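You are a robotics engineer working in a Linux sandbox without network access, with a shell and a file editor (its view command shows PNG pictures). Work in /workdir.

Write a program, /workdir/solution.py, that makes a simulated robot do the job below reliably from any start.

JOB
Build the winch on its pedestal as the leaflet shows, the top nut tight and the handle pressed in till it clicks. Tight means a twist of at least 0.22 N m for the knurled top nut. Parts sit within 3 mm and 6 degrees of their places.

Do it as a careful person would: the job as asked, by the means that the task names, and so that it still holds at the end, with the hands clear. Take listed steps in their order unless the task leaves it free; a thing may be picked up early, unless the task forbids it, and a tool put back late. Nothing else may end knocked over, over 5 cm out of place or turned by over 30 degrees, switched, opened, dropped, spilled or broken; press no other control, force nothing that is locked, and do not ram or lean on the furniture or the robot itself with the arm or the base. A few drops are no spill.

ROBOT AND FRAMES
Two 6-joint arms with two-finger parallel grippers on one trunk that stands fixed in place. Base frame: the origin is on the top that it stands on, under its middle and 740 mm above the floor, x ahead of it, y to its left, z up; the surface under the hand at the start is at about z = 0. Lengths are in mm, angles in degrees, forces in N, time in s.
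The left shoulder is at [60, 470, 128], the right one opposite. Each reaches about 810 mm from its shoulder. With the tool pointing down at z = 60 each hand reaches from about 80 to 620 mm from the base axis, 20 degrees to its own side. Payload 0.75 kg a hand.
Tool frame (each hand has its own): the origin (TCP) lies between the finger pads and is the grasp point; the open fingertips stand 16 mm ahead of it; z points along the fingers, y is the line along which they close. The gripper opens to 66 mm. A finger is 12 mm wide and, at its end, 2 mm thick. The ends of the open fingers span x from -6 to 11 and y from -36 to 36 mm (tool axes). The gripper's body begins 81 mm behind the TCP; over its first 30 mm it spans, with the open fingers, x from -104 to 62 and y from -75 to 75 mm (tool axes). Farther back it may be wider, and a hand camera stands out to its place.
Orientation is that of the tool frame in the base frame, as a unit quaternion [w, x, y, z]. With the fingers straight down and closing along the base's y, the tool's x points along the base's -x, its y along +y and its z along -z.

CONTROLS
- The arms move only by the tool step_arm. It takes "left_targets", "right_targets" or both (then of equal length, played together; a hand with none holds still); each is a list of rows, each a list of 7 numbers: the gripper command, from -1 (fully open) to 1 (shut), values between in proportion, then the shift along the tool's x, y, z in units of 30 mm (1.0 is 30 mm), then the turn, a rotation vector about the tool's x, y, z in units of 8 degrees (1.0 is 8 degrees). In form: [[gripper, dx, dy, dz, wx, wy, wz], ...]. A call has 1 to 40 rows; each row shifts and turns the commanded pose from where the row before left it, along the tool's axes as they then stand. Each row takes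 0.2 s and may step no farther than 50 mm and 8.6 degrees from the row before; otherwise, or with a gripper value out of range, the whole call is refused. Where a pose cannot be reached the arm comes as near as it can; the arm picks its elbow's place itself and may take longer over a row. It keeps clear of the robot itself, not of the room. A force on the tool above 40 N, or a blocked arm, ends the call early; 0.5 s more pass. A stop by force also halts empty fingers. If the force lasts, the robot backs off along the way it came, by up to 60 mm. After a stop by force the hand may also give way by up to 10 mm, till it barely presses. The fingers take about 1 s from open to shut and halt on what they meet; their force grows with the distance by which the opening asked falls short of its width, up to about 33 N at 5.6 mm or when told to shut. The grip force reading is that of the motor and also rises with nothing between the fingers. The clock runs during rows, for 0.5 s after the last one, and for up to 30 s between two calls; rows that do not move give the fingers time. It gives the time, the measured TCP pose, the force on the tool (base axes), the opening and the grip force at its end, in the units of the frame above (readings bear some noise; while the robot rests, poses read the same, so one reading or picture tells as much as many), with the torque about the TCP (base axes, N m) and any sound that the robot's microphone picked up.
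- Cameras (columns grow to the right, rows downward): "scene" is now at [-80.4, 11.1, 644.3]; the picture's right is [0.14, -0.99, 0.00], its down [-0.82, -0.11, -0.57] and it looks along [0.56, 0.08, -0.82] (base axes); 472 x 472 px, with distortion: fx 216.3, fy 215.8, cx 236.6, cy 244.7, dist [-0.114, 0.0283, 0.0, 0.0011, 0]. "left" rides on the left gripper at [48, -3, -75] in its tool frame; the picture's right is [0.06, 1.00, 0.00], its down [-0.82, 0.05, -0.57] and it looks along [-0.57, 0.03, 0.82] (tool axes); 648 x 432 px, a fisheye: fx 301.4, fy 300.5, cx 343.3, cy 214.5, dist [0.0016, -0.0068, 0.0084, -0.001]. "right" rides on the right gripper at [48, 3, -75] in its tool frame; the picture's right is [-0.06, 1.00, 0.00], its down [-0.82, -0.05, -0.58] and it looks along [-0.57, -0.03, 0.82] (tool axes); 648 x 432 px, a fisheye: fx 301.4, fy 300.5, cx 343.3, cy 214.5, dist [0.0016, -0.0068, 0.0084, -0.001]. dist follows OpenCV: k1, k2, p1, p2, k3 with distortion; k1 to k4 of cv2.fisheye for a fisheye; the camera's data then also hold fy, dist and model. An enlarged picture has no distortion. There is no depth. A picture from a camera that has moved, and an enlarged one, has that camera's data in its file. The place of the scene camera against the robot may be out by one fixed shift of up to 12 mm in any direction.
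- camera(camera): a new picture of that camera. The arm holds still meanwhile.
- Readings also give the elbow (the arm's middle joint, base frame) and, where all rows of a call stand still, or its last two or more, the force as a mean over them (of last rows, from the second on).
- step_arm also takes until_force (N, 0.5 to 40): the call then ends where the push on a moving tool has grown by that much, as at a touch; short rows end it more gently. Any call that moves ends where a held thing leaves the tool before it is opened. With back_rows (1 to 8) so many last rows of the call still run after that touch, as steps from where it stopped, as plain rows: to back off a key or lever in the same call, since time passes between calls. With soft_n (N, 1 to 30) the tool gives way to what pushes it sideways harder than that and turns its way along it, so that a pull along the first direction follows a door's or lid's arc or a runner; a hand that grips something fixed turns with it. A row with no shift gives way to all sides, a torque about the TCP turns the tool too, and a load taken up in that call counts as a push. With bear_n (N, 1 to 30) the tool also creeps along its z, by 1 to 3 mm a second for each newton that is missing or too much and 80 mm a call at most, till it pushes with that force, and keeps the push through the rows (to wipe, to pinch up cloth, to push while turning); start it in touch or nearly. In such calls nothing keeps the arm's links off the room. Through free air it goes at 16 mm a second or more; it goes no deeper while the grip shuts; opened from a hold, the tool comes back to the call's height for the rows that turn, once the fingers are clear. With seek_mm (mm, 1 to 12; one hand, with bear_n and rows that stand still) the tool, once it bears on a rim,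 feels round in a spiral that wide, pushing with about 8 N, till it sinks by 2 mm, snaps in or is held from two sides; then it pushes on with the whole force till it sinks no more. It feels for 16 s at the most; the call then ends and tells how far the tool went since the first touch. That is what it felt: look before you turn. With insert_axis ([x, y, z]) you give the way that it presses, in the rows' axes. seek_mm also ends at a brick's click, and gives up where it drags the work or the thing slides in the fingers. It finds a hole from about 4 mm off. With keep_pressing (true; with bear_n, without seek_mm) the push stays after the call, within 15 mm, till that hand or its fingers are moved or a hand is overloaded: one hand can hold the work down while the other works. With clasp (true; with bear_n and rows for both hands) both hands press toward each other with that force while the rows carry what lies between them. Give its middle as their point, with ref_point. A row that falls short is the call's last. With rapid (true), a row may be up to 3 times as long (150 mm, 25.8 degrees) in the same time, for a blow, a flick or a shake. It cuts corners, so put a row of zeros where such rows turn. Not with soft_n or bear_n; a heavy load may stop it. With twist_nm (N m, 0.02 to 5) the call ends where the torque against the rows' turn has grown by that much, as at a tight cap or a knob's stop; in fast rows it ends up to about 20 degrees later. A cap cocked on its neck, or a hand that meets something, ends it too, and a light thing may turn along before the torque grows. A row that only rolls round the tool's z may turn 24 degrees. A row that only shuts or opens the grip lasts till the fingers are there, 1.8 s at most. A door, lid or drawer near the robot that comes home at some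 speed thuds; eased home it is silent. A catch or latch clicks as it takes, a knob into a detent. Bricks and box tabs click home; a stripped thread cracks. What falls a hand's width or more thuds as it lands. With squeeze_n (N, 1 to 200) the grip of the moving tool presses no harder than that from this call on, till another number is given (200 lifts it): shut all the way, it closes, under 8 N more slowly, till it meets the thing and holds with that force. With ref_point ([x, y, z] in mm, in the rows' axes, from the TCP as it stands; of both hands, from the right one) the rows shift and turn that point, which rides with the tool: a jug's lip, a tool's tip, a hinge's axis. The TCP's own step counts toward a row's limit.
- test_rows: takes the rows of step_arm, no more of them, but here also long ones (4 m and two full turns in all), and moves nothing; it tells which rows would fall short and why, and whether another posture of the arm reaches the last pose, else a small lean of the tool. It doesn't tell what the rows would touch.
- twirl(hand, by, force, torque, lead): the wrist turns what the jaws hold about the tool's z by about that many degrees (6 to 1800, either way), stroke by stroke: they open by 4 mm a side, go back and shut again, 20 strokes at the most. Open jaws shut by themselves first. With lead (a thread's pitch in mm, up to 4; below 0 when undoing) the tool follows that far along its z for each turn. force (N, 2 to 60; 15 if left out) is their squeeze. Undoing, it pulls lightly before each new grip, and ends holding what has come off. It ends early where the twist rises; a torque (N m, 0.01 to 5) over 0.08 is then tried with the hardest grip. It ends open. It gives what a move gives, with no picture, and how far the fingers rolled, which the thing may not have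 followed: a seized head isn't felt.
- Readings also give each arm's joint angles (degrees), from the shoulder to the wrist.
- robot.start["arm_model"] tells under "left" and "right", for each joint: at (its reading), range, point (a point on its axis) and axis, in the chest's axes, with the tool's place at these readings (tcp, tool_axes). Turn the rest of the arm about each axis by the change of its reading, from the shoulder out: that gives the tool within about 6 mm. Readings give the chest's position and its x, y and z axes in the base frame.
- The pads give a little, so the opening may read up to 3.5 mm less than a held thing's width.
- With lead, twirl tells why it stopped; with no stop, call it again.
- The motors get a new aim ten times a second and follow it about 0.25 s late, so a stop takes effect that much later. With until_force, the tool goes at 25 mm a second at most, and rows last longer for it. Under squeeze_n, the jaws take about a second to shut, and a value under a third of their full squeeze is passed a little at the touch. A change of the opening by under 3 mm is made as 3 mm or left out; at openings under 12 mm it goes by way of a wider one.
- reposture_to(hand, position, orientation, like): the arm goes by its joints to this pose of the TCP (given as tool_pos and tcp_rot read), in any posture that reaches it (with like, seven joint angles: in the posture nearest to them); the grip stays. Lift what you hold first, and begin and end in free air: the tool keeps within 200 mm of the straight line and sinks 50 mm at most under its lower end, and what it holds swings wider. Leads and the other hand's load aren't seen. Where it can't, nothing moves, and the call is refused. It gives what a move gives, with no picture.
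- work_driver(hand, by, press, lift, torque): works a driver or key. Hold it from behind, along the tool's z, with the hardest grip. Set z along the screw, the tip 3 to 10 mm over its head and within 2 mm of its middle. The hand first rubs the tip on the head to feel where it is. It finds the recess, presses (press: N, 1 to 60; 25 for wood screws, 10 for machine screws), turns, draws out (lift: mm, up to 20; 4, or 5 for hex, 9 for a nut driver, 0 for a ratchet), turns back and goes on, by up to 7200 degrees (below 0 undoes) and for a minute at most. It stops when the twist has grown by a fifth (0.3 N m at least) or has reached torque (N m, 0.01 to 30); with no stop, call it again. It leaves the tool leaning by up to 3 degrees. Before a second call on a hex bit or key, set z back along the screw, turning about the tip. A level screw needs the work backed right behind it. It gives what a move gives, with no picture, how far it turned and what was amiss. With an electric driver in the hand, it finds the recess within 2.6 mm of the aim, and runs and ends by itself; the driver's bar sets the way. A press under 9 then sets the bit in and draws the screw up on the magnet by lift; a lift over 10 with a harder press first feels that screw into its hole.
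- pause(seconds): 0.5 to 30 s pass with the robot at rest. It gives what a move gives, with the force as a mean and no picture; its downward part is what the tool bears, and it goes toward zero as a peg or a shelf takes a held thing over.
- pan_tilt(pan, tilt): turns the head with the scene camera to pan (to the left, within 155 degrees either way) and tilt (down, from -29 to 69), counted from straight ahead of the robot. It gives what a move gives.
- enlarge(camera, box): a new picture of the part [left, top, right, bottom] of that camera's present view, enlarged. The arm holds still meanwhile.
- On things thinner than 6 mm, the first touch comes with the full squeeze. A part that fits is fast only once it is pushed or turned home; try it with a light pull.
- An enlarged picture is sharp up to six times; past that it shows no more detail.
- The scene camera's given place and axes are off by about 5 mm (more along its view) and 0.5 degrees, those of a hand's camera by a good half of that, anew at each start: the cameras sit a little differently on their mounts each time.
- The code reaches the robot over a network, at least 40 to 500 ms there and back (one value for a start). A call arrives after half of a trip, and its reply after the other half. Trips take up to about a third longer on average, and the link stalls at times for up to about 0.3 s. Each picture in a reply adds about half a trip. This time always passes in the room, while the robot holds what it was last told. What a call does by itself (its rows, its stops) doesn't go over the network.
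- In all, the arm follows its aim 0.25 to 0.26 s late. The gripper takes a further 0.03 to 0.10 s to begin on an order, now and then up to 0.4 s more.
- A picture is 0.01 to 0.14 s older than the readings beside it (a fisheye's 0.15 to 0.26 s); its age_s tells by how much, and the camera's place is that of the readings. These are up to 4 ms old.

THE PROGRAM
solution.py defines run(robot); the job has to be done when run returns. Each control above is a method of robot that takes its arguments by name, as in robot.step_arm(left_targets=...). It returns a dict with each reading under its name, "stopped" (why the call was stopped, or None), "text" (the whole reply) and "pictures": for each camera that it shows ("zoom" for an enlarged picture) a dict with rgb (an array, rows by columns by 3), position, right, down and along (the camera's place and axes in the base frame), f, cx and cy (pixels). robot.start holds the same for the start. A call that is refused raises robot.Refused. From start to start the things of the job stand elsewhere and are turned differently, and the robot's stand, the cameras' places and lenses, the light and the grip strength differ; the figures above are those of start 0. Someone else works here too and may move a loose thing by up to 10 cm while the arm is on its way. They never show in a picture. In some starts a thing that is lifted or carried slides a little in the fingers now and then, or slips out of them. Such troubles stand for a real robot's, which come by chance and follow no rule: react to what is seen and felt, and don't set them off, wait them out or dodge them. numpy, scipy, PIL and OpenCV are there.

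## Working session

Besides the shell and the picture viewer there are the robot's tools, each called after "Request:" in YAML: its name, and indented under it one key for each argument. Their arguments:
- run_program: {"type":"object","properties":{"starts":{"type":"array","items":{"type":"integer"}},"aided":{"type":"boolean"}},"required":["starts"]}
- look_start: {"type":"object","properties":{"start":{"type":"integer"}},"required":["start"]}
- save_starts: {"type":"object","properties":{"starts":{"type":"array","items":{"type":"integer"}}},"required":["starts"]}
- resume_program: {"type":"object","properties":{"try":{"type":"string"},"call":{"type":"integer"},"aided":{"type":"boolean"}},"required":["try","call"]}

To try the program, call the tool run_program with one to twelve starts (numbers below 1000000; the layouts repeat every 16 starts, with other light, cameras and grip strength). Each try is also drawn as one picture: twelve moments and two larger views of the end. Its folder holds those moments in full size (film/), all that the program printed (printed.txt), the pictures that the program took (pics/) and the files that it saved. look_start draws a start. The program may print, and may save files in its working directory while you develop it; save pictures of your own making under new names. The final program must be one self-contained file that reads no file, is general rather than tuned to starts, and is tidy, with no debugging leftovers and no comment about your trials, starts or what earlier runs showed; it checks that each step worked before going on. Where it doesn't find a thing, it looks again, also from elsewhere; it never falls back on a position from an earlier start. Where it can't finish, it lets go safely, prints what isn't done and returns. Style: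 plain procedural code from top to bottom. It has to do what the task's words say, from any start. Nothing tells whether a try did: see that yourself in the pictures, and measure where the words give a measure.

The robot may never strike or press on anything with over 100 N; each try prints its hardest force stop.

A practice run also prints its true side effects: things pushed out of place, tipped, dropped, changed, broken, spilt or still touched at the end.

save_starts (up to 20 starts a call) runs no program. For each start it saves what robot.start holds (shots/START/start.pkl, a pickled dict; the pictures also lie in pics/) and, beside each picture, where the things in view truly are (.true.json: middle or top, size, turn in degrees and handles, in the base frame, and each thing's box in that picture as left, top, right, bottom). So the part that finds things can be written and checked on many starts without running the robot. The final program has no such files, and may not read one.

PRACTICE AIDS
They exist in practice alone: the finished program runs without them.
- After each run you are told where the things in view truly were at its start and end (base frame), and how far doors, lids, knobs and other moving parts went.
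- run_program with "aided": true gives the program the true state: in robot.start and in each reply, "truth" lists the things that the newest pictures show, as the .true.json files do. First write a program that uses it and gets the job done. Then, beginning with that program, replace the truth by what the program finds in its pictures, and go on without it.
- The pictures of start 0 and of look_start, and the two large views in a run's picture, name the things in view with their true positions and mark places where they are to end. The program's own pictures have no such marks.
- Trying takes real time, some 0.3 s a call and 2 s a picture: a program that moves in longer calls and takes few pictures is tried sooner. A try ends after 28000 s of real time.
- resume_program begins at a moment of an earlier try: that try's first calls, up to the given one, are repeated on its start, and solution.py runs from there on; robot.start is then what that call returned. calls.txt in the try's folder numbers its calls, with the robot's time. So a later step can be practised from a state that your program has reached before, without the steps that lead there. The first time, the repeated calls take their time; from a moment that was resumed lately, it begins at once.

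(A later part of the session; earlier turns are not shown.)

```bash
cd /workdir; cat src/80_handle.py
```

```text
# ---------------------------------------------------------------- taking and putting

def face(h, point, ranges=(150, 190), elevations=(85, 70, 55), near=None, unlike=()):
    """Takes a hand to where its camera looks at a point, in a posture near the one given and from none of some
    places, and opens it there."""
    for farther in (0, 80):
        options = viewing_poses(h, point, np.add(ranges, farther), elevations)
        for eye in unlike:
            options = options[norm(camera_pose(h, options)[:, :3, 3] - eye, axis=1) > 0.5 * ranges[0]]
        if len(options):
            break
    else:
        raise Trouble('the %s camera cannot get a look' % h)
    eyes = camera_pose(h, options)[:, :3, 3] - point
    steep = eyes[:, 2] / norm(eyes, axis=1)
    near = ARM[h]['q'] if near is None else near
    travel(h, options[(abs(options - near).max(1) / 100 - 3 * steep + norm(eyes, axis=1) / 200).argmin()])
    set_fingers(h, 66)


def examine(h, thing, search, swing):
    """Measures a resting part from where the hand is. Tells whether it is there."""
    found, share = refined([picture_of(h, thing, search + 4)], thing, search, swing)
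    if share > 0.4:
        thing['pose'] = found
    return share > 0.4


def hold(h, thing, holds):
    """Notes what a hand holds, and its pose in the hand's frame."""
    balls = part_balls(thing['kind'])
    ARM[h].update(thing=thing, holds=holds, load=np.c_[carry(holds, balls[:, :3]), balls[:, 3]],
                  weight=KINDS[thing['kind']].get('weight', 0.05))
    thing.update(state='held', hand=h)


def part_with(h, at, state):
    """Notes that a hand no longer holds its part, and where that is."""
    ARM[h]['thing'].update(pose=at, state=state)
    ARM[h].update(thing=None, load=None, weight=0, bias=np.zeros(6))


def open_up(h, plan):
    """Lets go and draws the hand back."""
    set_fingers(h, min(ARM[h]['width'] + plan['give'], 66))
    withdraw(h, backed_off(plan, hand_pose(h), 30))


def look_closely(h, thing, near=None):
    """Measures a loose part from close by, in a posture near the one given; the long handle from two places.
    Returns how far it had been misjudged."""
    kind, before, pictures = thing['kind'], thing['pose'], []
    long = kind == 'handle'
    park(OTHER[h])
    for attempt in range(2 + long):
        face(h, carry(before, grip_point(kind)), (260, 320) if long else (150, 190), near=near,
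             unlike=[picture['pose'][:3, 3] for picture in pictures])
        pictures.append(picture_of(h, thing, 14 + 10 * long))
        note_keep(pictures[-1], long)  #D
        found, share = refined(pictures[-1 - long:], thing, 10) if attempt >= long else (before, 0)
        note('closely', kind, share, gap(before, found, grip_point(kind)))  #D
        if share > 0.4:
            thing['pose'] = found
            return gap(before, found, grip_point(kind))
    thing['state'] = 'lost'
    JOB['absent'].append((kind, before[:3, 3]))
    raise Trouble('the %s is not where it was' % kind)


def grasp(h, thing, plan):
    """Shuts a hand on a resting part."""
    kind = thing['kind']

    def goal(back=0):
        return backed_off(plan, gripping(thing, thing['pose'] @ plan['spin'], plan), back)
    set_fingers(h, plan['opening'])
    travel(h, joints_for(h, goal(30)))
    if not examine(h, thing, 4, 0 if kind in ('drum', 'handle') else 12) and thing['state'] == 'loose':
        thing['state'] = 'loose' if kind == 'handle' else 'lost'
        raise Trouble('the %s is not under the hand' % kind)
    glide(h, goal(KINDS[kind]['bite'] + 5))
    settle(h, goal(KINDS[kind]['bite'] + 4), (3, 0, 14), 1.5, 2, tries=3)
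    glide(h, goal(1.5))
    settle(h, goal(), (3, 0, 14), 0.7, 0.7, 1.0)
    if kind in ('pin', 'pawl') and toppled(kind, thing['pose']):
        press_down(h, shift(0, 0, -2) @ goal(), (3, 0, 14))
    note('at grip', *DBG['settle'])  #D
    if norm(gap(goal(), hand_pose(h), (3, 0, 14))[:3]) > 3.5:
        withdraw(h, goal(30))
        raise Trouble('the fingers do not get round the %s' % kind)
    set_fingers(h, 0)
    # Fingers that stay too far apart may have caught on what the part lies on.
    for rise in (1.7, 3.4):
        if ARM[h]['width'] - plan['width'] > 3.5:
            note('too wide', ARM[h]['width'])  #D
            set_fingers(h, plan['opening'])
            settle(h, shift(0, 0, rise) @ goal(), (3, 0, 14), 0.7, 0.7, 1.0)
            set_fingers(h, 0)
    note('gripped', kind, ARM[h]['width'], ARM[h]['reply'][h + '_finger_force'], gap(goal(), hand_pose(h)))  #D
    if not -4.5 < ARM[h]['width'] - plan['width'] < 3.5:
        open_up(h, plan)
        raise Trouble('the fingers did not shut well on the %s' % kind)


def take(h, thing, plan):
    kind = thing['kind']
    grasp(h, thing, plan)
    thing['pose'] = thing['pose'] @ plan['spin']
    holds = inv(hand_pose(h)) @ thing['pose']
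    hold(h, thing, shift(0, -carry(holds @ plan['grip'], (3, 0, 10))[1], 0) @ holds)
    ARM[h]['plan'] = plan
    withdraw(h, shift(0, 0, lift_for(kind)) @ hand_pose(h))


def gauge_hold(h, thing, pictures, spread, search, variants=np.eye(4)[None], within=999):
    """Notes where pictures show a part to sit in the fingers. If it matches poorly, it may have slid some way."""
    found, share = measure(pictures, thing, spread, search, variants, within=within)
    if share < 0.5:
        kind, at = thing['kind'], pose_of(thing)
        slid = inv(at) @ polished(pictures, thing, at, max(size_of(kind) / 20, 1.5), kind == 'handle')[0]
        fits = [measure(pictures, thing, spread, 8, guesses, within=within) for guesses in (variants, slid[None])]
        found, share = surest([(found, share + 0.1)] + fits)
    if share > 0.4:
        hold(h, thing, inv(hand_pose(h)) @ found)


def check_hold(h, thing):
    """Looks with a hand's own camera at how a part sits in its fingers."""
    kind, pads = thing['kind'], inv(ARM[h]['holds']) @ shift(3, 0, 10)
    swing = {'handle': 24, 'spindle': 40, 'drum': 16}.get(kind, 0)
    variants = pads @ about(1, np.arange(-swing, swing + 1, 2)) @ inv(pads)
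    if kind == 'gear':
        variants = about(2, np.arange(-10, 12, 2.5))
    gauge_hold(h, thing, [picture_of(h, thing, 6)], [3, 3, 3, 3, 3, 3 if 'alike' in KINDS[kind] else 0.01], 3, variants)


def hand_over(h, thing, plan):
    """Holds a part out and passes it to the other hand."""
    g = OTHER[h]
    travel(h, joints_for(h, plan['meeting'] @ inv(ARM[h]['holds'])))
    check_hold(h, thing)
    offered = dict(thing, pose=pose_of(thing))
    grasp(g, offered, plan['onward'])
    part_with(h, plan['relay'], 'loose')
    hold(g, thing, inv(hand_pose(g)) @ offered['pose'])
    ARM[g]['plan'] = plan['onward']
    open_up(h, plan)
    park(h)


def sight_seat(h, step, seat):
    """A seat as this arm sees it from here, measured by the edges round about it."""
    carrier = built(step['on'])
    point = carry(seat, (0, 0, min(step['clear'], POST_TOP - seat[2, 3])))
    around = np.vstack([circle(30, z, point[:2], 12)[:, :3] for z in (point[2] + 5, point[2] - 15)])
    picture = snap(h, carry(inv(camera_pose(h, ARM[h]['q'])), around), 0)
    spread, pivot = [4, 4, 3, 0.5, 0.5, 0.5 if carrier is JOB['base'] else 4], carry(inv(carrier['pose']), point)
    found, share = surest(measure([picture], carrier, spread, search, pivot=pivot) for search in (4, 0))
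    if share < 0.35:
        return seat
    moved = found @ inv(carrier['pose'])
    return shift(*carry(moved, point) - point) @ seat @ about(2, heading(moved[:, 0]))


def spot(h, thing):
    """The other hand's camera looks from two sides at how a held part stands to the one that it goes over."""
    g, kind = OTHER[h], thing['kind']
    below = built(KINDS[kind]['over'])
    mouth = carry(below['pose'], grip_point(below['kind']))
    top = carry(pose_of(thing), (0, 0, height_of(kind)))[2]
    around = np.vstack([circle(radius_of(kind) + 26, z, mouth[:2], 12)[:, :3] for z in (mouth[2] - 25, top + 6)])
    set_fingers(g, 66)
    options = viewing_poses(g, around.mean(0), np.array((150, 220)) + (top - mouth[2]) / 2, (8, 18, 28, 38), 12)
    rays = camera_pose(g, options)[:, :3, 3] - mouth
    holder = arm_balls(h, ARM[h]['q'][None], ARM[h]['width'])[0]
    sights = [mouth + np.outer(np.linspace(0.2, 1, 17), ray) for ray in rays]
    blocked = np.array([(cdist(sight, holder[:, :3]) - holder[:, 3]).min() < 25 for sight in sights])
    cost = 100.0 * blocked + norm(rays, axis=1) / 100 + rays[:, 2] / 100
    across = abs(np.sin(np.radians(heading(rays)[:, None] - heading(rays))))
    far = abs(options[:, None] - options).max(2) + abs(options - ARM[g]['q']).max(1)[:, None]
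    pairs, pictures = cost[:, None] + cost + far / 100 - 8 * across, []
    for k in np.unravel_index(pairs.argmin(), pairs.shape) if pairs.size else ():
        travel(g, options[k])
        picture = snap(g, carry(inv(camera_pose(g, ARM[g]['q'])), around), 0)
        found, share = measure([picture], below, [4, 4, 4, 0.01, 0.01, 0.01], 5)
        if share > 0.4:
            picture['pose'] = below['pose'] @ inv(found) @ picture['pose']
            pictures.append(picture)
    if pictures:
        gauge_hold(h, thing, pictures, [4, 4, 4, 2, 3, 2 if kind == 'handle' else 0.01], 8, within=radius_of(kind) + 1)


def press_handle(h, thing, seat):
    """The other hand presses on the head of the held handle, harder and harder. Tells whether it clicked."""
    g = OTHER[h]
    arm, tip = ARM[g], (3, 0, 16)
    score, goal = press_option(g, thing, seat, ARM[h]['q'])
    if score < -60:
        raise Trouble('no room to press the handle')
    set_fingers(g, 0)
    travel(g, joints_for(g, shift(0, 0, 30) @ goal))
    glide(g, shift(0, 0, 19) @ goal)
    settle(g, shift(0, 0, 18) @ goal, tip, 1, 2, 2, 5)
    hover, rest, JOB['clicked'] = arm['aim'], arm['force'][2], False
    for depth in range(4, 110, 4):
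        stopped = play(g, [solve_chain(g, shift(0, 0, -depth) @ chain(g, hover)[2])] * 2)
        note('  push', depth, gap(goal, hand_pose(g), tip)[:3], arm['force'], ARM[h]['force'], gap(seat, pose_of(thing))[:3])  #D
        on_rim = gap(goal, hand_pose(g), tip)[2] > 7
        if stopped or JOB['clicked'] or arm['force'][2] - rest > (20 if on_rim else 42):
            break
    play(g, spaced(g, [arm['aim'], hover], 0.3) + [hover] * 2)
    withdraw(g, shift(0, 0, 45) @ goal)
    return JOB['clicked']


def press_down(h, goal, point, tries=4):
    """Lowers the hand toward a pose, pushing no more than lightly. Returns how far short it stays."""
    arm = ARM[h]
    free = arm['bias']
    rate = slopes(lambda q: carry(hand_pose(h, q), point), arm['q'])[1]
    for attempt in range(tries):
        short = gap(goal, hand_pose(h), point)[2]
        if short < 0.8:
            break
        if creep(h, shift(0, 0, max(short - 3, 0)) @ goal, point, np.array([0.5, 0.5, 0.7, 0.8, 0.8, 0.8])):
            break
        wound = rate @ (arm['bias'] - free)
        arm['bias'] = free + (arm['bias'] - free) * min(1, 2.5 / (norm(wound) + 1e-9))
        note('  press', gap(goal, hand_pose(h), point), wound, ARM[h]['force'])  #D
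    short = gap(goal, hand_pose(h), point)[2]
    if short > 1.5:
        arm['bias'] = free
    return short


def slide_down(h, goal, point):
    """Lowers the hand to a pose in stages, easing it on where it sticks. Returns how far short it stays."""
    short = gap(goal, hand_pose(h), point)[2]
    while short > 6:
        stage = shift(0, 0, max(short - 15, 2)) @ goal
        stopped = glide(h, stage, 0.15)
        note('  slide', gap(stage, hand_pose(h), point), ARM[h]['reply'][h + '_force'])  #D
        if stopped or gap(stage, hand_pose(h), point)[2] > 4 and press_down(h, stage, point) > 4:
            return gap(goal, hand_pose(h), point)[2]
        short = gap(goal, hand_pose(h), point)[2]
    return press_down(h, goal, point)


def put_in(h, thing, step, plan):
    """Brings a held part over its seat, looks, and lowers it. Where it does not enter or sticks on the way down, it
    looks again, and then tries round about."""
    arm, kind = ARM[h], thing['kind']
    seat = nominal = seat_of(step) @ about(2, plan['seat_spin'])
    entry, mouth = step['entry'], (0, 0, step['clear'] - step['entry'] if kind != 'ring' else 0)

    def hand_at(height, aside=(0, 0)):
        return shift(*aside, height) @ seat @ inv(arm['holds'])
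    travel(h, joints_for(h, hand_at(step['clear'] + 14)))
    depth = max(entry - 5, plan['release']) if kind != 'handle' else 0
    for attempt, aside in enumerate(SEARCH_PATTERN if kind != 'handle' else SEARCH_PATTERN[:1] * 4):
        if attempt in (0, 1, 2, 8) or kind == 'handle':
            if attempt:
                glide(h, hand_at(step['clear'] + 12), 0.3)
            check_hold(h, thing)
            if 'over' in KINDS[kind]:
                settle(h, hand_at(step['clear'] + 9), arm['holds'][:3, 3], 2, 3, 1, 4)
                spot(h, thing)
            else:
                seat = sight_seat(h, step, nominal)
            if step['clear'] > entry:
                settle(h, hand_at(step['clear'] + 10), arm['holds'][:3, 3], 1.5, 3, 1, 4)
                slide_down(h, hand_at(entry + 6), arm['holds'][:3, 3])
        glide(h, hand_at(entry + 4, aside), 0.3)
        point = carry(arm['holds'], mouth)
        settle(h, hand_at(entry + 2.5, aside), point, 0.4, 1.2, 0.7)
        note('over', *DBG['settle'])  #D
        entered = press_down(h, hand_at(depth, aside), point, 6 + 4 * (kind == 'handle')) < 1.5
        if kind == 'handle':
            entered = press_handle(h, thing, seat)
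        elif entered and depth > plan['release'] + 1:
            entered = slide_down(h, hand_at(plan['release'], aside), point) < 6 or attempt > 1
        if entered:
            break
    else:
        withdraw(h, hand_at(step['clear'] + 14))
        raise Trouble('the %s does not go in' % kind)
    note('in at attempt', attempt)  #D
    part_with(h, nominal, 'built')
    thing['step'] = step
    open_up(h, plan)


def set_down(h, at):
    """Sets what a hand holds down at a resting pose."""
    arm, thing = ARM[h], ARM[h]['thing']
    travel(h, joints_for(h, shift(0, 0, lift_for(thing['kind'])) @ at @ inv(arm['holds'])))
    if not toppled(thing['kind'], at):
        check_hold(h, thing)
    goal, foot, over = at @ inv(arm['holds']), arm['holds'][:3, 3], 37 if thing['kind'] == 'handle' else 5
    glide(h, shift(0, 0, over + 2) @ goal, 0.3)
    settle(h, shift(0, 0, over) @ goal, foot, 1.5, 1.5, 1, 5)
    slide_down(h, shift(0, 0, -1) @ goal, foot)
    part_with(h, shift(*(pose_of(thing) - at)[:2, 3], 0) @ at, 'loose')
    open_up(h, arm['plan'])


# ---------------------------------------------------------------- checking and turning built parts

def turn_in_thought(thing, angle):
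    """Notes that a built part, with what it carries, has turned about its axis."""
    change = thing['pose'] @ about(2, angle) @ inv(thing['pose'])
    for other in JOB['things']:
        if other is thing or other['state'] == 'built' and other['step']['on'] == thing['kind']:
            other['pose'] = change @ other['pose']


def inspect(h, thing, in_view=True):
    """Tells whether a built part is on its seat, and notes how it is turned there."""
    kind, seat = thing['kind'], thing['pose']
    point, eyes = carry(seat, grip_point(kind)), []
    for attempt in range(4):
        try:
            if attempt or not in_view or kind in ('drum', 'handle'):
                face(h, point, (260, 320) if kind == 'handle' else (170, 220), (75, 60, 45), unlike=eyes)
        except Trouble:
            continue
        eyes.append(camera_pose(h, ARM[h]['q'])[:3, 3])
        seen = examine(h, thing, *{'drum': (6, 180), 'handle': (4, 25)}.get(kind, (4, 12)))
        off, thing['pose'] = gap(seat, thing['pose']), seat
        note('inspect', kind, seen, off)  #D
        if seen and norm(off[:3]) < 5:
            turn_in_thought(thing, off[5] * (kind in ('drum', 'feeder', 'handle')))
            return True
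    return False


def confirm(h, thing):
    """Makes sure that a part is on its seat. If the part of the present step is not, it counts as lost."""
    if not inspect(h, thing):
        thing['state'] = 'lost' if thing['step'] is STEPS[JOB['done']] else 'built'
        raise Trouble('the %s is not on its seat' % thing['kind'])


def stroke(thing, angle, lead=0, **options):
    """Grips a built part and turns it toward an angle, following a thread's lead. Returns the hand, how far it
    turned, and whether it was stopped."""
    plan = stroke_plan(thing, angle)
    note_plan(thing, plan)  #D
    h, seat = plan['hand'], thing['pose']
    park(OTHER[h])
    try:
        grasp(h, thing, plan)
    except Trouble:
        JOB['tried'].append(plan)
        raise
    finally:
        axis, thing['pose'] = thing['pose'], seat
    start, angles = hand_pose(h), np.linspace(0, plan['angle'], 2 + int(abs(plan['angle']) / 5))[1:]
    way = shift(0, 0, lead * angles / 360) @ axis @ about(2, angles) @ inv(axis) @ start
    stopped = follow(h, joints_for(h, way), 0.5, 2, **options)
    turned = gap(start, hand_pose(h))[5]
    note('stroke', thing['kind'], plan['angle'], turned, stopped, ARM[h]['force'], ARM[h]['reply'][h + '_moment'])  #D
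    turn_in_thought(thing, turned)
    open_up(h, plan)
    return h, turned, bool(stopped)


def turn_to(thing, wanted, tolerance=1.5):
    """Turns a built part till its pictures show that it heads this way on the pedestal."""
    share = KINDS[thing['kind']]['alike'] / 360
    for attempt in range(8):
        angle = wrap((wanted - heading((inv(JOB['pedestal']) @ thing['pose'])[:, 0])) / share) * share
        if abs(angle) < tolerance + 0.2 * attempt:
            return
        confirm(stroke(thing, angle)[0], thing)
    raise Trouble('the %s does not turn to its place' % thing['kind'])


def tighten(nut):
    """Screws the nut down, stroke by stroke, till the twist stops the hand and stops it again at once."""
    stops = 0
    for attempt in range(40):
        h, turned, stopped = stroke(nut, -40 if stops else -130, THREAD_LEAD, twist_nm=NUT_TWIST)
        height = max(nut['pose'][2, 3] + THREAD_LEAD * turned / 360, NUT_TIGHT)
        nut['pose'] = shift(0, 0, height - nut['pose'][2, 3]) @ nut['pose']
        stops = stops + 1 if stopped else 0
        if stops > 1 and abs(turned) < 20:
            nut['pose'] = shift(0, 0, NUT_TIGHT - height) @ nut['pose']
            if inspect(h, nut):
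                return
    raise Trouble('the nut does not get tight')


# ---------------------------------------------------------------- the steps

def ways_in(thing, step):
    """The ways in which a hand can put a part in. The drum is turned if its pocket is out of reach."""
    places, carrier = place_options(thing, step), built(step['on'])
    if places or step['on'] != 'drum':
        return places
    for angle in [sign * size for size in range(20, 180, 15) for sign in (1, -1)]:
        turn_in_thought(carrier, angle)
        best = max([place['score'] for place in place_options(thing, step)], default=0)
        turn_in_thought(carrier, -angle)
        if best > 6:
            turn_to(carrier, heading((inv(JOB['pedestal']) @ carrier['pose'])[:, 0]) + angle, 5)
            return place_options(thing, step)
    return places


def plan_for(loose, places):
    """The best plan for one of some like parts: straight to its seat, or else to a better place."""
    kind = loose[0]['kind']
    plan = best_of(direct_plan(thing, thing['pose'], places) for thing in loose)
    if plan and plan['ease'] < 12:
        return relay_plan(plan['thing'], places, plan['ease'] + 3, kind != 'spindle') or plan
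    plan = plan or best_of(turnover_plan(thing) if inverted(kind, thing['pose'])
                           else relay_plan(thing, places, 0, kind != 'spindle') for thing in loose)
    for thing in loose:
        if not plan and toppled(kind, thing['pose']):
            righting = [dict(grip, hand=h, score=0) for grip in grips_lying(kind, (50, -50)) for h in HANDS]
            plan = relay_plan(thing, righting, 0, False)
    return plan or best_of(unblocking_plan(thing) for thing in loose)


def choose(step):
    """A plan for a loose part of the step's kind, with less room round the hand if need be."""
    kind, JOB['margin'] = step['kind'], MARGINS[0]
    loose = [thing for thing in JOB['things'] if thing['kind'] == kind and thing['state'] == 'loose']
    if not loose:
        raise Trouble('no %s is to be seen' % kind)
    places = ways_in(loose[0], step)
    if not places:
        raise Trouble('no hand can reach the seat of the %s' % kind)
    for margin in MARGINS:
        JOB['margin'] = margin
        plan = plan_for(loose, places)
        if plan:
            return plan
    for thing in loose:
        thing['state'] = 'lost'
    raise Trouble('no hand can take the %s' % kind)


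def fetch(plan):
    """Looks closely at a part, takes it, and sets it down again if the plan is to. Tells whether it is held."""
    h, thing = plan['hand'], plan['thing']
    note_plan(thing, plan)  #D
    misjudged = look_closely(h, thing, joints_for(h, thing['pose'] @ plan['spin'] @ plan['grip']))
    if norm(misjudged[3:]) > 4 or norm(misjudged[:3]) > 4:
        score, plan['spin'] = pick_option(h, thing, thing['pose'], plan)
        if score < 0:
            return False
    JOB['tried'].append(plan)
    take(h, thing, plan)
    if 'meeting' in plan:
        hand_over(h, thing, plan)
    if 'relay' in plan:
        set_down(thing['hand'], plan['relay'])
        JOB['tried'].pop()
    return thing['state'] == 'held'


def make_way():
    """Moves the parts that the growing winch would shut in out into the open while they can still be taken."""
    centre = JOB['pedestal'][:2, 3]
    for thing in JOB['things']:
        if thing['state'] == 'loose' and thing['kind'] != 'drum' and norm(thing['pose'][:2, 3] - centre) < 200:
            JOB['fixtures'] = pedestal_blocks() + [block(*centre, radius, top) for radius, top in WINCH]
            best = max([taking['ease'] for taking in takings_of(thing)], default=0)
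            JOB['fixtures'] = pedestal_blocks()
            plan = best < 8 and relay_plan(thing, None, best)
            if plan:
                fetch(plan)


def is_done(step):
    return any(thing['state'] == 'built' and thing['step'] is step for thing in JOB['things'])


def fit_part(step):
    """Takes a part of the step's kind, by way of a better place if need be, puts it on its seat, and turns it home."""
    kind = step['kind']
    for attempt in range(10):
        plan = not is_done(step) and choose(step)
        if not plan:
            break
        if fetch(plan):
            put_in(plan['hand'], plan['thing'], step, plan)
            confirm(plan['hand'], plan['thing'])
    if not is_done(step):
        raise Trouble('the %s cannot be brought in' % kind)
    if kind in ('feeder', 'handle'):
        turn_to(built(kind), step['seat'][3])
    if kind == 'nut':
        tighten(built(kind))
```

```bash
cd /workdir; cat src/00_head.py src/85_hunt.py src/90_run.py
```

```text
"""Builds the self-tailing winch on its pedestal, part by part as the leaflet shows."""
import contextlib
import itertools
import re

import cv2
import numpy as np
from numpy.linalg import inv, norm
from scipy.optimize import least_squares
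from scipy.spatial.distance import cdist
from scipy.spatial.transform import Rotation
from debug import *  #D

# ---------------------------------------------------------------- the robot
HANDS = ('left', 'right')
OTHER = {'left': 'right', 'right': 'left'}
SHOULDER = {'left': np.array([60., 470, 128]), 'right': np.array([60., -470, 128])}
TURN_SIGN = {'left': -1, 'right': 1}
UPPER_ARM, FOREARM, HAND_LENGTH = (60, 0, 300), 300, 200
JOINT_RANGE = np.array([[-60, -100, 21, -150, 14, -174], [150, 68, 176, 150, 125, 174]])
PARK_POSTURE = np.array([5., -35, 108, 0, 100, 0])
MAST = [[-45, 0, 0, 0, 0, 72, 700], [0, 0, 0, 0, 0, 58, 130]]
HEAD_POSES = ((0, 58), (15, 52), (-15, 52))
JOINT_SETS = np.array(list(itertools.product((0, 1), repeat=6)))[1:]
FREE_AIR, MARGINS = 28, (4, 2.5, 1)
ESCAPE_STEPS = np.array([12 * np.array(step) / norm(step) for step in itertools.product((-1, 0, 1), (-1, 0, 1), (0, 1))
                         if any(step)])
# The joints sag: the links' weights (kg), each joint's softness, and its play (at rest, per degree of sag).
LINK_WEIGHTS = (0.24, 0.3, 0.67)
SOFTNESS = np.array([0, 0.137, 0.0865, 0.42, 0.324, 0])
PLAY = np.array([[0.26, 0.06, 0.27, 0.13, 0.12, 0.22], [0, 0.47, 0.3, 0.05, 0, 0]])
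JITTER = np.array([0.08, 0.1, 0.12, 0.12, 0.15, 0.15])
# How far the six joint readings, the shoulder's place and the camera's seat may be out.
ERROR_SPREAD = np.array([3.] * 6 + [12, 12, 5] + [5] * 3 + [1.2] * 3)
MAP_SCALE, VIEW_REACH = 1.5, 330
WORK_AREA = [(-50, -570, 0), (780, -570, 0), (780, 700, 0), (-50, 700, 0)]
LOOKOUTS = np.array([(x, y) for y, way in ((470, 1), (200, -1), (-70, 1), (-340, -1)) for x in (140, 350, 560)[::way]])
# The rounds of a search: from where the hands look, and the least merit of a find.
ROUNDS = [(LOOKOUTS, 0.6), (LOOKOUTS + (-70, 90), 0.55), (LOOKOUTS + (60, -90), 0.5)]
FAINTEST_EDGE = 0.004
SEARCH_PATTERN = [(0, 0)] * 2 + [(r * np.cos(a), r * np.sin(a)) for r, n in ((1.3, 6), (2.6, 10))
                                 for a in np.arange(n) * 2 * np.pi / n]

# The gripping face of a finger (x, z in the hand's frame), whose end is at z = 16.
PAD = np.array([(-1.9, 16), (8.1, 16), (13, 0), (-7.6, 0)])

# ---------------------------------------------------------------- the pedestal, from the foot of its post
POST_TOP, BOSS_TOP, POCKET_TOP = 183.1, 37.3, 38
LEVELS = (0, 20, 25)
BOSSES = ((0, 35), (0, -35))
BASE_POCKETS = ((29.9, 22.1, 141), (-29.9, -22.1, -39))
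DRUM_POCKETS = ((0, 26, 180), (0, -26, 0))
# The room (radius, top) that the finished winch takes up.
WINCH = ((60, 62), (42, 158), (25, 190))

# ---------------------------------------------------------------- the parts, each from the middle of its foot
# section: the cut (radius, height) through a round part, over its top from the inside to the outside.
# width: across the fingers.  bite: how far the fingers reach down over the top.  leans: of the hand, camera side up.
# turns: the hand's headings against the part.  alike: the turn after which the part looks the same (any, if left out).
# wall: a grip on the underside (how far off the axis, how much deeper, how wide).  over: the part that it is fitted to.
SMALL_LEANS = (35, 40, 30, -30, -40)
ALL_LEANS = (0, 10, -10, 20, -20, 30, -30, 40, -40, 45, -45, 50, -50, 60, -60, 70, -70)
RIGHTING_LEANS = (40, -40, 45, -45, 50, -50, 55, -55, 60, -60)
RING_LEANS = (40, 25, 10, 0, -15, -30, -40)
KINDS = {
    'pedestal': dict(section=[(0, 120), (8.39, 120), (8.39, 181.6), (9.65, POST_TOP), (13.73, POST_TOP), (14.95, 181.6),
                              (14.95, 50), (18, 50), (18, 25), (61.9, 25), (61.9, 20)],
                     alike=180),
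    'pin': dict(section=[(0, 30), (3, 30), (4, 29), (4, 1)],
                width=8, bite=10, leans=SMALL_LEANS),
    'gear': dict(section=[(4.25, 0), (4.25, 12), (16, 12), (16, 0)],
                 width=31.5, bite=8, leans=SMALL_LEANS, turns=(11.25,), alike=22.5),
    'pawl': dict(section=[(0, 14), (8.5, 14), (8.5, 0)],
                 width=17, bite=6.5, leans=SMALL_LEANS, turns=(90, -90), alike=360),
    'washer': dict(section=[(15.25, 1), (15.25, 4), (16.25, 5), (24.45, 5), (24.95, 4.5), (24.95, 0.5)],
                   width=50, bite=7, leans=(45,) + RING_LEANS),
    'cage': dict(section=[(15.35, 1), (15.35, 23), (16.35, 24), (20.5, 24), (21, 23.5), (21, 0.5)],
                 width=42, bite=13, leans=(45,) + RING_LEANS),
    'spacer': dict(section=[(15.3, 1), (15.3, 9), (16.3, 10), (19.95, 10), (20.45, 9.5), (20.45, 0.5)],
                   width=41, bite=7, leans=(45,) + RING_LEANS),
    'drum': dict(section=[(21.3, 31), (21.3, 89), (22.3, 90), (39, 90), (39, 86), (31, 83), (28, 79), (28, 48),
                          (30, 45), (57, 33.5), (59.9, 29.5), (59.9, 0)],
                 width=56, bite=30, leans=(-80,), turns=range(0, 180, 15), alike=180, over='cage', weight=0.5),
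    'deep jaw': dict(section=[(15.3, 22), (15.3, 33), (16.3, 34), (21, 34), (22, 33), (22, 24), (42, 19), (42, 0),
                              (37, 0), (37, 18)],
                     width=44, bite=7.5, leans=RING_LEANS, wall=(39.2, 4.5, 5.7)),
    'ring': dict(section=[(22.3, 1), (22.3, 8), (23.3, 9), (26.95, 9), (27.45, 8.5), (27.45, 0.5)],
                 width=55, bite=6.5, leans=RING_LEANS),
    'flat jaw': dict(section=[(15.3, 1), (15.3, 14), (16.3, 15), (21, 15), (22, 14), (22, 6.3), (42, 4.5), (42, 2.5),
                              (28, 0)],
                     width=44, bite=6.5, leans=RING_LEANS, wall=(27.9, 3.5, 28.2)),
    'feeder': dict(section=[(15.25, 1), (15.25, 8), (16.25, 9), (22.45, 9), (22.95, 8.5), (22.95, 0.5)],
                   width=46, bite=6.5, leans=RING_LEANS, turns=(0, 25, -25, 50, -50, 180, 155, -155, 130, -130),
                   alike=360),
    'nut': dict(section=[(15.3, 1), (15.3, 11), (16.3, 12), (24.45, 12), (25, 11.5), (25, 0.5)],
                width=50.5, bite=8, leans=(0, -8, -15, 15, -25, 25, -40)),
    'spindle': dict(section=[(0, 104), (8.6, 104), (8.6, 121), (9.6, 122), (11.95, 122), (12.45, 121.5), (12.45, 100),
                             (8, 100), (8, 1)],
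                    width=25, bite=13, leans=(-20, -40, 0, 20, 40, 45, -50), over='nut', weight=0.2),
    'handle': dict(section=[(0, 30), (12, 30), (16, 26), (16, 14), (8.3, 14), (8.3, 1), (7, -0.4)],
                   width=19.5, bite=15, leans=(0, -12, 15, -25, 30, -40, 45, -55, 60), turns=(0, 180), alike=360,
                   over='spindle', weight=0.3),
    'knob': dict(section=[(0, 122), (9, 122), (16, 116), (13.3, 106), (15.5, 79), (14, 43)]),
}
EITHER_WAY_UP = ('pin', 'gear', 'pawl', 'washer', 'cage', 'spacer', 'ring', 'nut')
# The handle's bar from the head to the knob (x, half width, underside, top), and where along it its weight lies.
BAR = np.array([(13, 11, 16, 28), (178, 8.5, 29, 41)])
KNOB, BALANCE, BAR_THICKNESS = 192, 128, 13
PAWL_TOP = [(-8, 1.55), (-6, 3.63), (-2.85, 3.63), (7.25, 1.47)]
PAWL_SIDE = [(-8.5, 1.7), (-6.2, 4), (-2.8, 4), (8.5, 1.6)]
POCKET_RIMS = ([(-10, 2.5), (-6.7, 5.5), (-2.6, 5.5), (10, 2.9)], [(-11.2, 3), (-7.2, 6.7), (-2.5, 6.7), (11.2, 3.8)])

# ---------------------------------------------------------------- how things look
# A colour is its tones less those of the mat round about, and how much they vary.
COLOURS = {
    'steel': ((0.2, 0.29, 0.02), (0.35, 0.11, 0.09)), 'white': ((0.3, 0.28, 0.02), (0.2, 0.1, 0.07)),
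    'black': ((-0.2, 0.27, 0), (0.22, 0.1, 0.07)), 'brass': ((0, 0.5, 0.34), (0.35, 0.15, 0.12)),
    'yellow': ((0.1, 0.33, 0.39), (0.25, 0.13, 0.13)), 'blue': ((0, -0.04, -0.24), (0.3, 0.15, 0.1)),
    'red': ((-0.1, 1, 0.03), (0.4, 0.3, 0.15)), 'wood': ((0.2, 0.38, 0.17), (0.25, 0.1, 0.07)),
    'not mat': ((0, 0, 0), (0.4, 0.1, 0.1)),
}
# The colour of a part, and rings (radius, height) on which it shows from above.
PAINT = {
    'drum': ('steel', (31, 90), (52, 36)), 'deep jaw': ('black', (36, 21), (19, 34)), 'cage': ('black', (18, 24)),
    'flat jaw': ('black', (36, 5), (19, 15)), 'ring': ('yellow', (25, 9)), 'nut': ('brass', (20, 12)),
    'gear': ('brass', (9, 12)), 'washer': ('white', (20, 5)), 'spacer': ('blue', (18, 10)),
    'feeder': ('steel', (19, 9)), 'pin': ('steel', (2, 30)), 'pawl': ('steel',), 'spindle': ('steel',),
}
# The holders and the leaflet as obstacles (see block), and how parts rest in the rack (y, z, roll).
FURNITURE = {
    'rack': [[0, -46, 0, 27, 69, 0, 19], [0, -152, 0, 27, 39, 0, 6], [0, -146, 0, 27, 3, 0, 12],
             [0, -169, 0, 27, 3, 0, 12], [0, 0, 0, 0, 0, 16, 40]],
    'stand': [[0, 0, 0, 0, 0, 21, 22], [0, 0, 0, 23, 23, 0, 4], [0, 85, 0, 12, 70, 0, 5], [0, 158, 0, 12, 9, 0, 34]],
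    'leaflet': [[100 + z / 4, 0, 0, 100 - z / 4, 210, 0, z + 15] for z in range(0, 265, 20)],
}
IN_RACK = {'washer': [(-159, 12, 0), (-141, 11.5, -18), (-177, 11.5, 18)], 'spindle': [(0, 4, 0)]}
BIGGEST_FIRST = (['leaflet'], ['rack'], ['drum'], ['handle'], ['stand'], ['spindle', 'deep jaw', 'flat jaw'],
                 ['cage', 'ring', 'nut', 'gear', 'washer', 'spacer', 'feeder'], ['pawl', 'pin'])

# ---------------------------------------------------------------- the leaflet's steps
# The part, what carries it, its seat there (x, y, z, turn), and the heights over the seat at which it is clear of
# the work, at which its close fit begins, and at which it may be let go.
DROPS, DRUM_TURN = (2, 10, 20, 35, 50), 90
STEPS = [dict(zip(('kind', 'on', 'seat', 'clear', 'entry', 'release'), row)) for row in [
    *[('pin', 'pedestal', (x, y, 25, 0), 12.3, 12.3, (1,)) for x, y in BOSSES],
    *[('gear', 'pedestal', (x, y, BOSS_TOP, 0), 17.7, 17.7, (1,)) for x, y in BOSSES],
    *[('pawl', 'pedestal', (x, y, POCKET_TOP - 5, turn), 5, 5, (1,)) for x, y, turn in BASE_POCKETS],
    *[(kind, 'pedestal', (0, 0, z, 0), POST_TOP - z, POST_TOP - z, DROPS)
      for kind, z in (('washer', 52), ('cage', 57), ('spacer', 81), ('cage', 91))],
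    ('drum', 'pedestal', (0, 0, 27, DRUM_TURN), 156, 58, (1,)),
    *[('pawl', 'drum', (x, y, 94, turn), 5, 5, (1,)) for x, y, turn in DRUM_POCKETS],
    ('deep jaw', 'pedestal', (0, 0, 117, 0), 66, 45, DROPS[:2]),
    ('ring', 'pedestal', (0, 0, 141, 0), 42, 10, (2, 5)),
    ('flat jaw', 'pedestal', (0, 0, 151, 0), 32, 32, (1,)),
    ('feeder', 'pedestal', (0, 0, 166, 180), 17, 17, (1,)),
    ('nut', 'pedestal', (0, 0, 181, 0), 2, 2, (0,)),
    ('spindle', 'pedestal', (0, 0, 84, 0), 99, 99, (1,)),
    ('handle', 'pedestal', (0, 0, 192, -90), 14, 14, (2,)),
]]

THREAD_LEAD, NUT_TIGHT, NUT_TWIST = 2, 175, 0.35

ARM, JOB = {}, {}


class Trouble(Exception):
    """A step did not work."""


# ---------------------------------------------------------------- finding a part that has fallen or been moved

def attitudes(kind):
    """Turns that cover all the ways in which a part may lie."""
    alike = KINDS[kind].get('alike')
    step, spins = (18, range(0, 360, 18)) if alike == 360 else (11.25, (0, 7.5, 15) if kind == 'gear' else (0,))
    return np.array([about(2, way) @ about(1, lean) @ about(2, spin)
                     for lean in np.arange(0, 91 if kind in EITHER_WAY_UP else 181, step)
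                     for way in np.linspace(0, 360, 1 + int(360 / step * np.sin(np.radians(lean))), endpoint=False)
                     for spin in spins])


def rough_poses(pictures, thing, point, cell):
    """The few poses of a part, in any attitude and up to 20 cells from a point, that match some pictures best."""
    kind = thing['kind']
    poses = shift(*point) @ attitudes(kind) @ shift(*-middle_of(kind))
    grid = cell * np.array(list(itertools.product(range(-20, 21), repeat=3)))
    slides = [pixels(picture, point + grid) - pixels(picture, point) for picture in pictures]
    scores, cells = np.zeros(len(poses)), {}
    for k, at in enumerate(poses):
        total = 0
        for index, picture in enumerate(pictures):
            seen, edges, weight = spread_edges(picture, thing, at, 3 * cell)
            match, shrink = match_map(picture, seen, edges, 30 * cell * picture['scale'])
            if index not in cells:
                cells[index] = np.clip(np.round(slides[index] / shrink).astype(int) + len(match) // 2, 0,
                                       len(match) - 1) @ (1, len(match))
            total = total + weight * match.ravel()[cells[index]]
        scores[k], poses[k] = total.max(), shift(*grid[total.argmax()]) @ at
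    scores *= np.interp(sunk(thing, poses), (2, 8), (1, 0.3))
    axes, best = poses[:, :3, (0 if KINDS[kind].get('alike') == 360 else 2):3], []
    for attempt in range(16 if kind == 'pawl' else 10):
        best.append(scores.argmax())
        scores[norm(axes - axes[best[-1]], axis=(1, 2)) < 0.3] = -9
    return poses[best]


def sunk(thing, at):
    """How deep the most of a part at this pose would be inside other things."""
    points = carry(at, part_balls(thing['kind'])[:, :3])
    return -np.median(distances(np.insert(points, 3, 0, axis=-1), known_blocks(thing)), axis=-1)


def landed(kind, at):
    """A part's pose, raised or lowered onto the top or the pedestal if it is near to either."""
    gaps = np.array(LEVELS) - carry(at, part_balls(kind)[:, :3])[:, 2].min()
    lower = gaps[abs(gaps).argmin()]
    return shift(0, 0, lower * (abs(lower) < 6)) @ at


def shows_step(pictures, at):
    """Whether the feeder's ring stands out over the root of its arm, as it does on its upper side alone."""
    arc = circle(22.7, 9, count=120)[np.r_[-5:5]]
    return any(np.median(nearest_edges(picture, *edge_pixels(picture, inv(picture['pose']) @ at, arc), 8)[1]) > 0.014
               for picture in pictures)


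def any_pose(pictures, thing, point):
    """The pose of a part that may lie anyhow round a point, from pictures from two sides, and the share of its edges
    met. Where it can be, the part is taken to lie squarely, and on the top or on the pedestal."""
    kind, middle = thing['kind'], middle_of(thing['kind'])
    cell, spin = max(size_of(kind) / 21, 0.6), 12 if 'alike' in KINDS[kind] else 0.01
    searches = [(point, cell)] + [(point + (0, 0, 30), 2)] * (kind in ('spindle', 'drum'))
    at = surest(polished(pictures, thing, at, fine) for centre, fine in searches
                for at in rough_poses(pictures, thing, centre, fine))[0]
    at, share = measure(pictures, dict(thing, pose=at), [6, 6, 6, 12, 12, spin], pivot=middle)
    square = landed(kind, squared(kind, at))
    tilt, turns = (3, (0,)) if abs(square[2, 2]) < 0.5 else (0.01, np.arange(-9, 10, 3) * (spin > 1))
    square, square_share = surest(measure(pictures, dict(thing, pose=square), [6, 6, 6, tilt, tilt, spin], search,
                                          about(2, turns), middle) for search in (3, 0))
    if square_share > share - 0.1:
        at, share = square, max(share, square_share)
    if kind == 'feeder' and abs(at[2, 2]) > 0.7:
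        at = at @ upturned(kind) if at[2, 2] < 0 else at
        at = at if shows_step(pictures, at) else at @ upturned(kind)
        at, share = measure(pictures, dict(thing, pose=at), [1, 1, 1, 0.01, 0.01, 3], pivot=middle)
    return landed(kind, at), share * (sunk(thing, at) < 5)


def traces_of(views, thing):
    """Points where some overviews show a blob of a part's colour that no known thing explains, the likeliest first."""
    kind, blocks = thing['kind'], known_blocks()
    colour, rest = PAINT[kind][0], min(radius_of(kind), height_of(kind) / 2)
    warm = pedestal_blocks() + furniture_blocks(('rack', 'stand')) if colour not in ('brass', 'yellow') else []
    points = np.stack(np.meshgrid(np.arange(-50, 750, 4.0), np.arange(-570, 700, 4.0),
                                  rest + np.array([0, 10, 20, 30, 45, 70, 100, 130, 160, POST_TOP])), -1).reshape(-1, 3)
    apart = distances(np.insert(points, 3, 0, axis=1), blocks)
    points = points[(apart > -3) & (apart < rest + 8)]
    points = np.resize(points, (len(points) // 1000 + 1, 1000, 3))
    blur = 0.55 * MAP_SCALE * np.sqrt(radius_of(kind) * size_of(kind))
    total, seen = 0, 0.5
    for view in views:
        free = np.float32(free_pixels(view, [b for b in blocks if b not in warm]))
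        anything = np.float32(0.7) * colour_map(view, 'not mat') * free_pixels(view, blocks)
        layers = np.dstack([np.maximum(colour_map(view, colour) * free, anything) / 255, free])
        near, around = (cv2.GaussianBlur(layers, (0, 0), sigma) for sigma in (blur, 2 * blur + 12))
        spots = pixels(view, points)
        weight = sample(near[..., 1], spots)
        total = total + weight * sample(near[..., 0] - around[..., 0] / (around[..., 1] + 0.05), spots)
        seen = seen + weight
    points = points.reshape(-1, 3)
    merit = (total / seen).ravel() * np.interp(norm(points[:, :2] - thing['pose'][:2, 3], axis=1), (60, 300), (1, 0.6))
    for name, place in JOB['absent']:
        merit[norm(points - place, axis=1) < 15 * (name == kind)] *= 0.3
    traces = []
    while merit.max() > 0.02 and len(traces) < 5:
        traces.append(points[merit.argmax()])
        merit[norm(points[:, :2] - traces[-1][:2], axis=1) < max(size_of(kind), 15)] = 0
    return traces


def pin_down(thing, point, least):
    """Looks closely from two sides for a part that may lie anyhow round a point. Tells whether it is there."""
    kind, size = thing['kind'], size_of(thing['kind'])
    h, pictures = 'left' if point[1] > 0 else 'right', []
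    around = np.vstack([circle(1.4 * size + 18, point[2] + z, point[:2], 12)[:, :3] for z in (-15, 15)])
    park(OTHER[h])
    for attempt in range(2):
        face(h, point, np.array((130, 170)) + 2 * size, unlike=[picture['pose'][:3, 3] for picture in pictures])
        pictures.append(snap(h, carry(inv(camera_pose(h, ARM[h]['q'])), around), 0))
        note_keep(pictures[-1], True)  #D
    at, share = any_pose(pictures, thing, point)
    note('pin down', kind, point, carry(at, middle_of(kind)), 'lean', lean_of(at), 'share', share)  #D
    twins = [other for other in JOB['things'] if other['kind'] == kind and other['state'] in ('loose', 'built')
             and norm(carry(other['pose'], middle_of(kind)) - carry(at, middle_of(kind))) < 6]
    if share < 0.4 or twins:
        JOB['absent'].append((kind, point))
    elif share > least:
        thing.update(pose=at, state='loose')
    return thing['state'] == 'loose'


def fell_in(thing):
    """Tells whether a part that was lost over the seat of the present step has come to rest on it."""
    step = STEPS[JOB['done']]
    if step['kind'] != thing['kind'] or is_done(step):
        return False
    last, seat = thing['pose'], seat_of(step)
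    if norm((last - seat)[:2, 3]) < 40 and last[2, 3] > seat[2, 3] - 5:
        h = 'left' if seat[1, 3] > 0 else 'right'
        park(OTHER[h])
        turn = heading((inv(seat) @ last)[:, 0]) * (step['kind'] != 'pawl')
        thing.update(pose=seat @ about(2, turn), state='built', step=step)
        if not inspect(h, thing, False):
            thing.update(pose=last, state='lost')
        elif thing['kind'] == 'handle':
            press_handle(OTHER[h], thing, thing['pose'])
    return thing['state'] == 'built'


def lost_things():
    return [thing for thing in JOB['things'] if thing['state'] == 'lost']


def fear_lost():
    """Whatever is lost may lie anywhere, also on top of the post."""
    size = max([size_of(thing['kind']) for thing in lost_things()], default=0)
    anywhere = [block(300, 0, 5, 1.7 * size, 0, 600, 800),
                block(*JOB['pedestal'][:2, 3], 15 + size / 2, POST_TOP + size)]
    JOB['feared'] = anywhere if size else []


def hunt():
    """Looks for the lost parts: round where they were last seen, on their seats, and then all over the top."""
    first = [thing['pose'][:2, 3] + aside for thing in lost_things()[:1] for aside in ((0, 0), (70, 70), (-70, -70))]
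    views = []
    for lookouts, least in [(first, 0.65)] + ROUNDS:
        views += tour(lookouts) if lost_things() else []
        for thing in lost_things():
            below = carry(thing['pose'], middle_of(thing['kind'])) - (0, 0, 0.4 * size_of(thing['kind']))
            for point in traces_of(views, thing) + [below] if thing['kind'] != 'handle' else ():
                with contextlib.suppress(Trouble):
                    if pin_down(thing, point, least - 0.12):
                        break
            if thing['state'] == 'lost':
                fell_in(thing)
        recognise(views, least)
        if views: note_views(views)  #D
# ---------------------------------------------------------------- the job

def clear_hands():
    """Sets what a hand still holds back down, and draws both arms back."""
    for h in HANDS:
        if ARM[h]['thing']:
            park(OTHER[h])
            set_down(h, ARM[h]['thing']['pose'])
    for h in sorted(HANDS, key=lambda h: -hand_pose(h)[2, 3]):
        park(h)


def recover():
    """Clears the hands and looks for what is lost."""
    fear_lost()
    clear_hands()
    hunt()
    JOB['feared'] = []


def persist(action, *arguments):
    """Does a step. After a mishap it recovers and tries again in another way."""
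    JOB['tried'], reasons = [], []
    while len(reasons) < 12 and sum('to be seen' in reason or 'can take' in reason for reason in reasons) < 4:
        try:
            if reasons:
                recover()
            return action(*arguments)
        except JOB['mishaps'] as mishap:
            reasons.append(str(mishap))
            print('Mishap: %s.' % mishap)
            note('TROUBLE', reasons[-1], '' if isinstance(mishap, Trouble) else traceback.format_exc())  #D
            note_state('trouble')  #D
    raise Trouble(reasons[-1])


def size_up(handle):
    """The handle lies in the way till the last step, so its pose has to be known well from the first."""
    if handle['state'] == 'lost':
        raise Trouble('no handle is to be seen')
    look_closely('left' if carry(handle['pose'], grip_point('handle'))[1] > 0 else 'right', handle)


def get_ready():
    """Finds the pedestal, learns where the hands truly are, and finds the parts."""
    JOB['unknown'] = unsurveyed(190, 500)
    clear_hands()
    find_pedestal()
    JOB['unknown'] = unsurveyed(140, JOB['pedestal'][0, 3] + 190)
    for h in HANDS:
        find_fingers(h)
        calibrate(h)
        park(h)
    views = survey()
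    JOB['unknown'] = strange_blocks(views) + JOB['unknown'][1:] * missing('leaflet')
    note('strange', len(JOB['unknown']), list(JOB['furniture']), [thing['kind'] for thing in lost_things()])  #D
    if lost_things():
        persist(recover)
    persist(size_up, JOB['things'][-1])


def build():
    """Works through the leaflet's steps."""
    for step in STEPS[JOB['done']:]:
        kind = step['kind']
        note_state('step%02d' % JOB['done'])  #D
        if kind == 'drum':
            persist(make_way)
        if kind == 'deep jaw':
            persist(turn_to, built('drum'), DRUM_TURN)
        persist(fit_part, step)
        JOB['done'] += 1


def run(robot):
    wake_up(robot)
    try:
        get_ready()
        build()
    except JOB['mishaps'] as mishap:
        print('Not done: %s. Still to fit: %s.' % (mishap, ', '.join(step['kind'] for step in STEPS[JOB['done']:])))
        note('GAVE UP', traceback.format_exc())  #D
    for attempt in range(3):
        with contextlib.suppress(*JOB['mishaps']):
            clear_hands()
            break
    else:
        print('The hands could not be drawn back.')
    note_end()  #D
```

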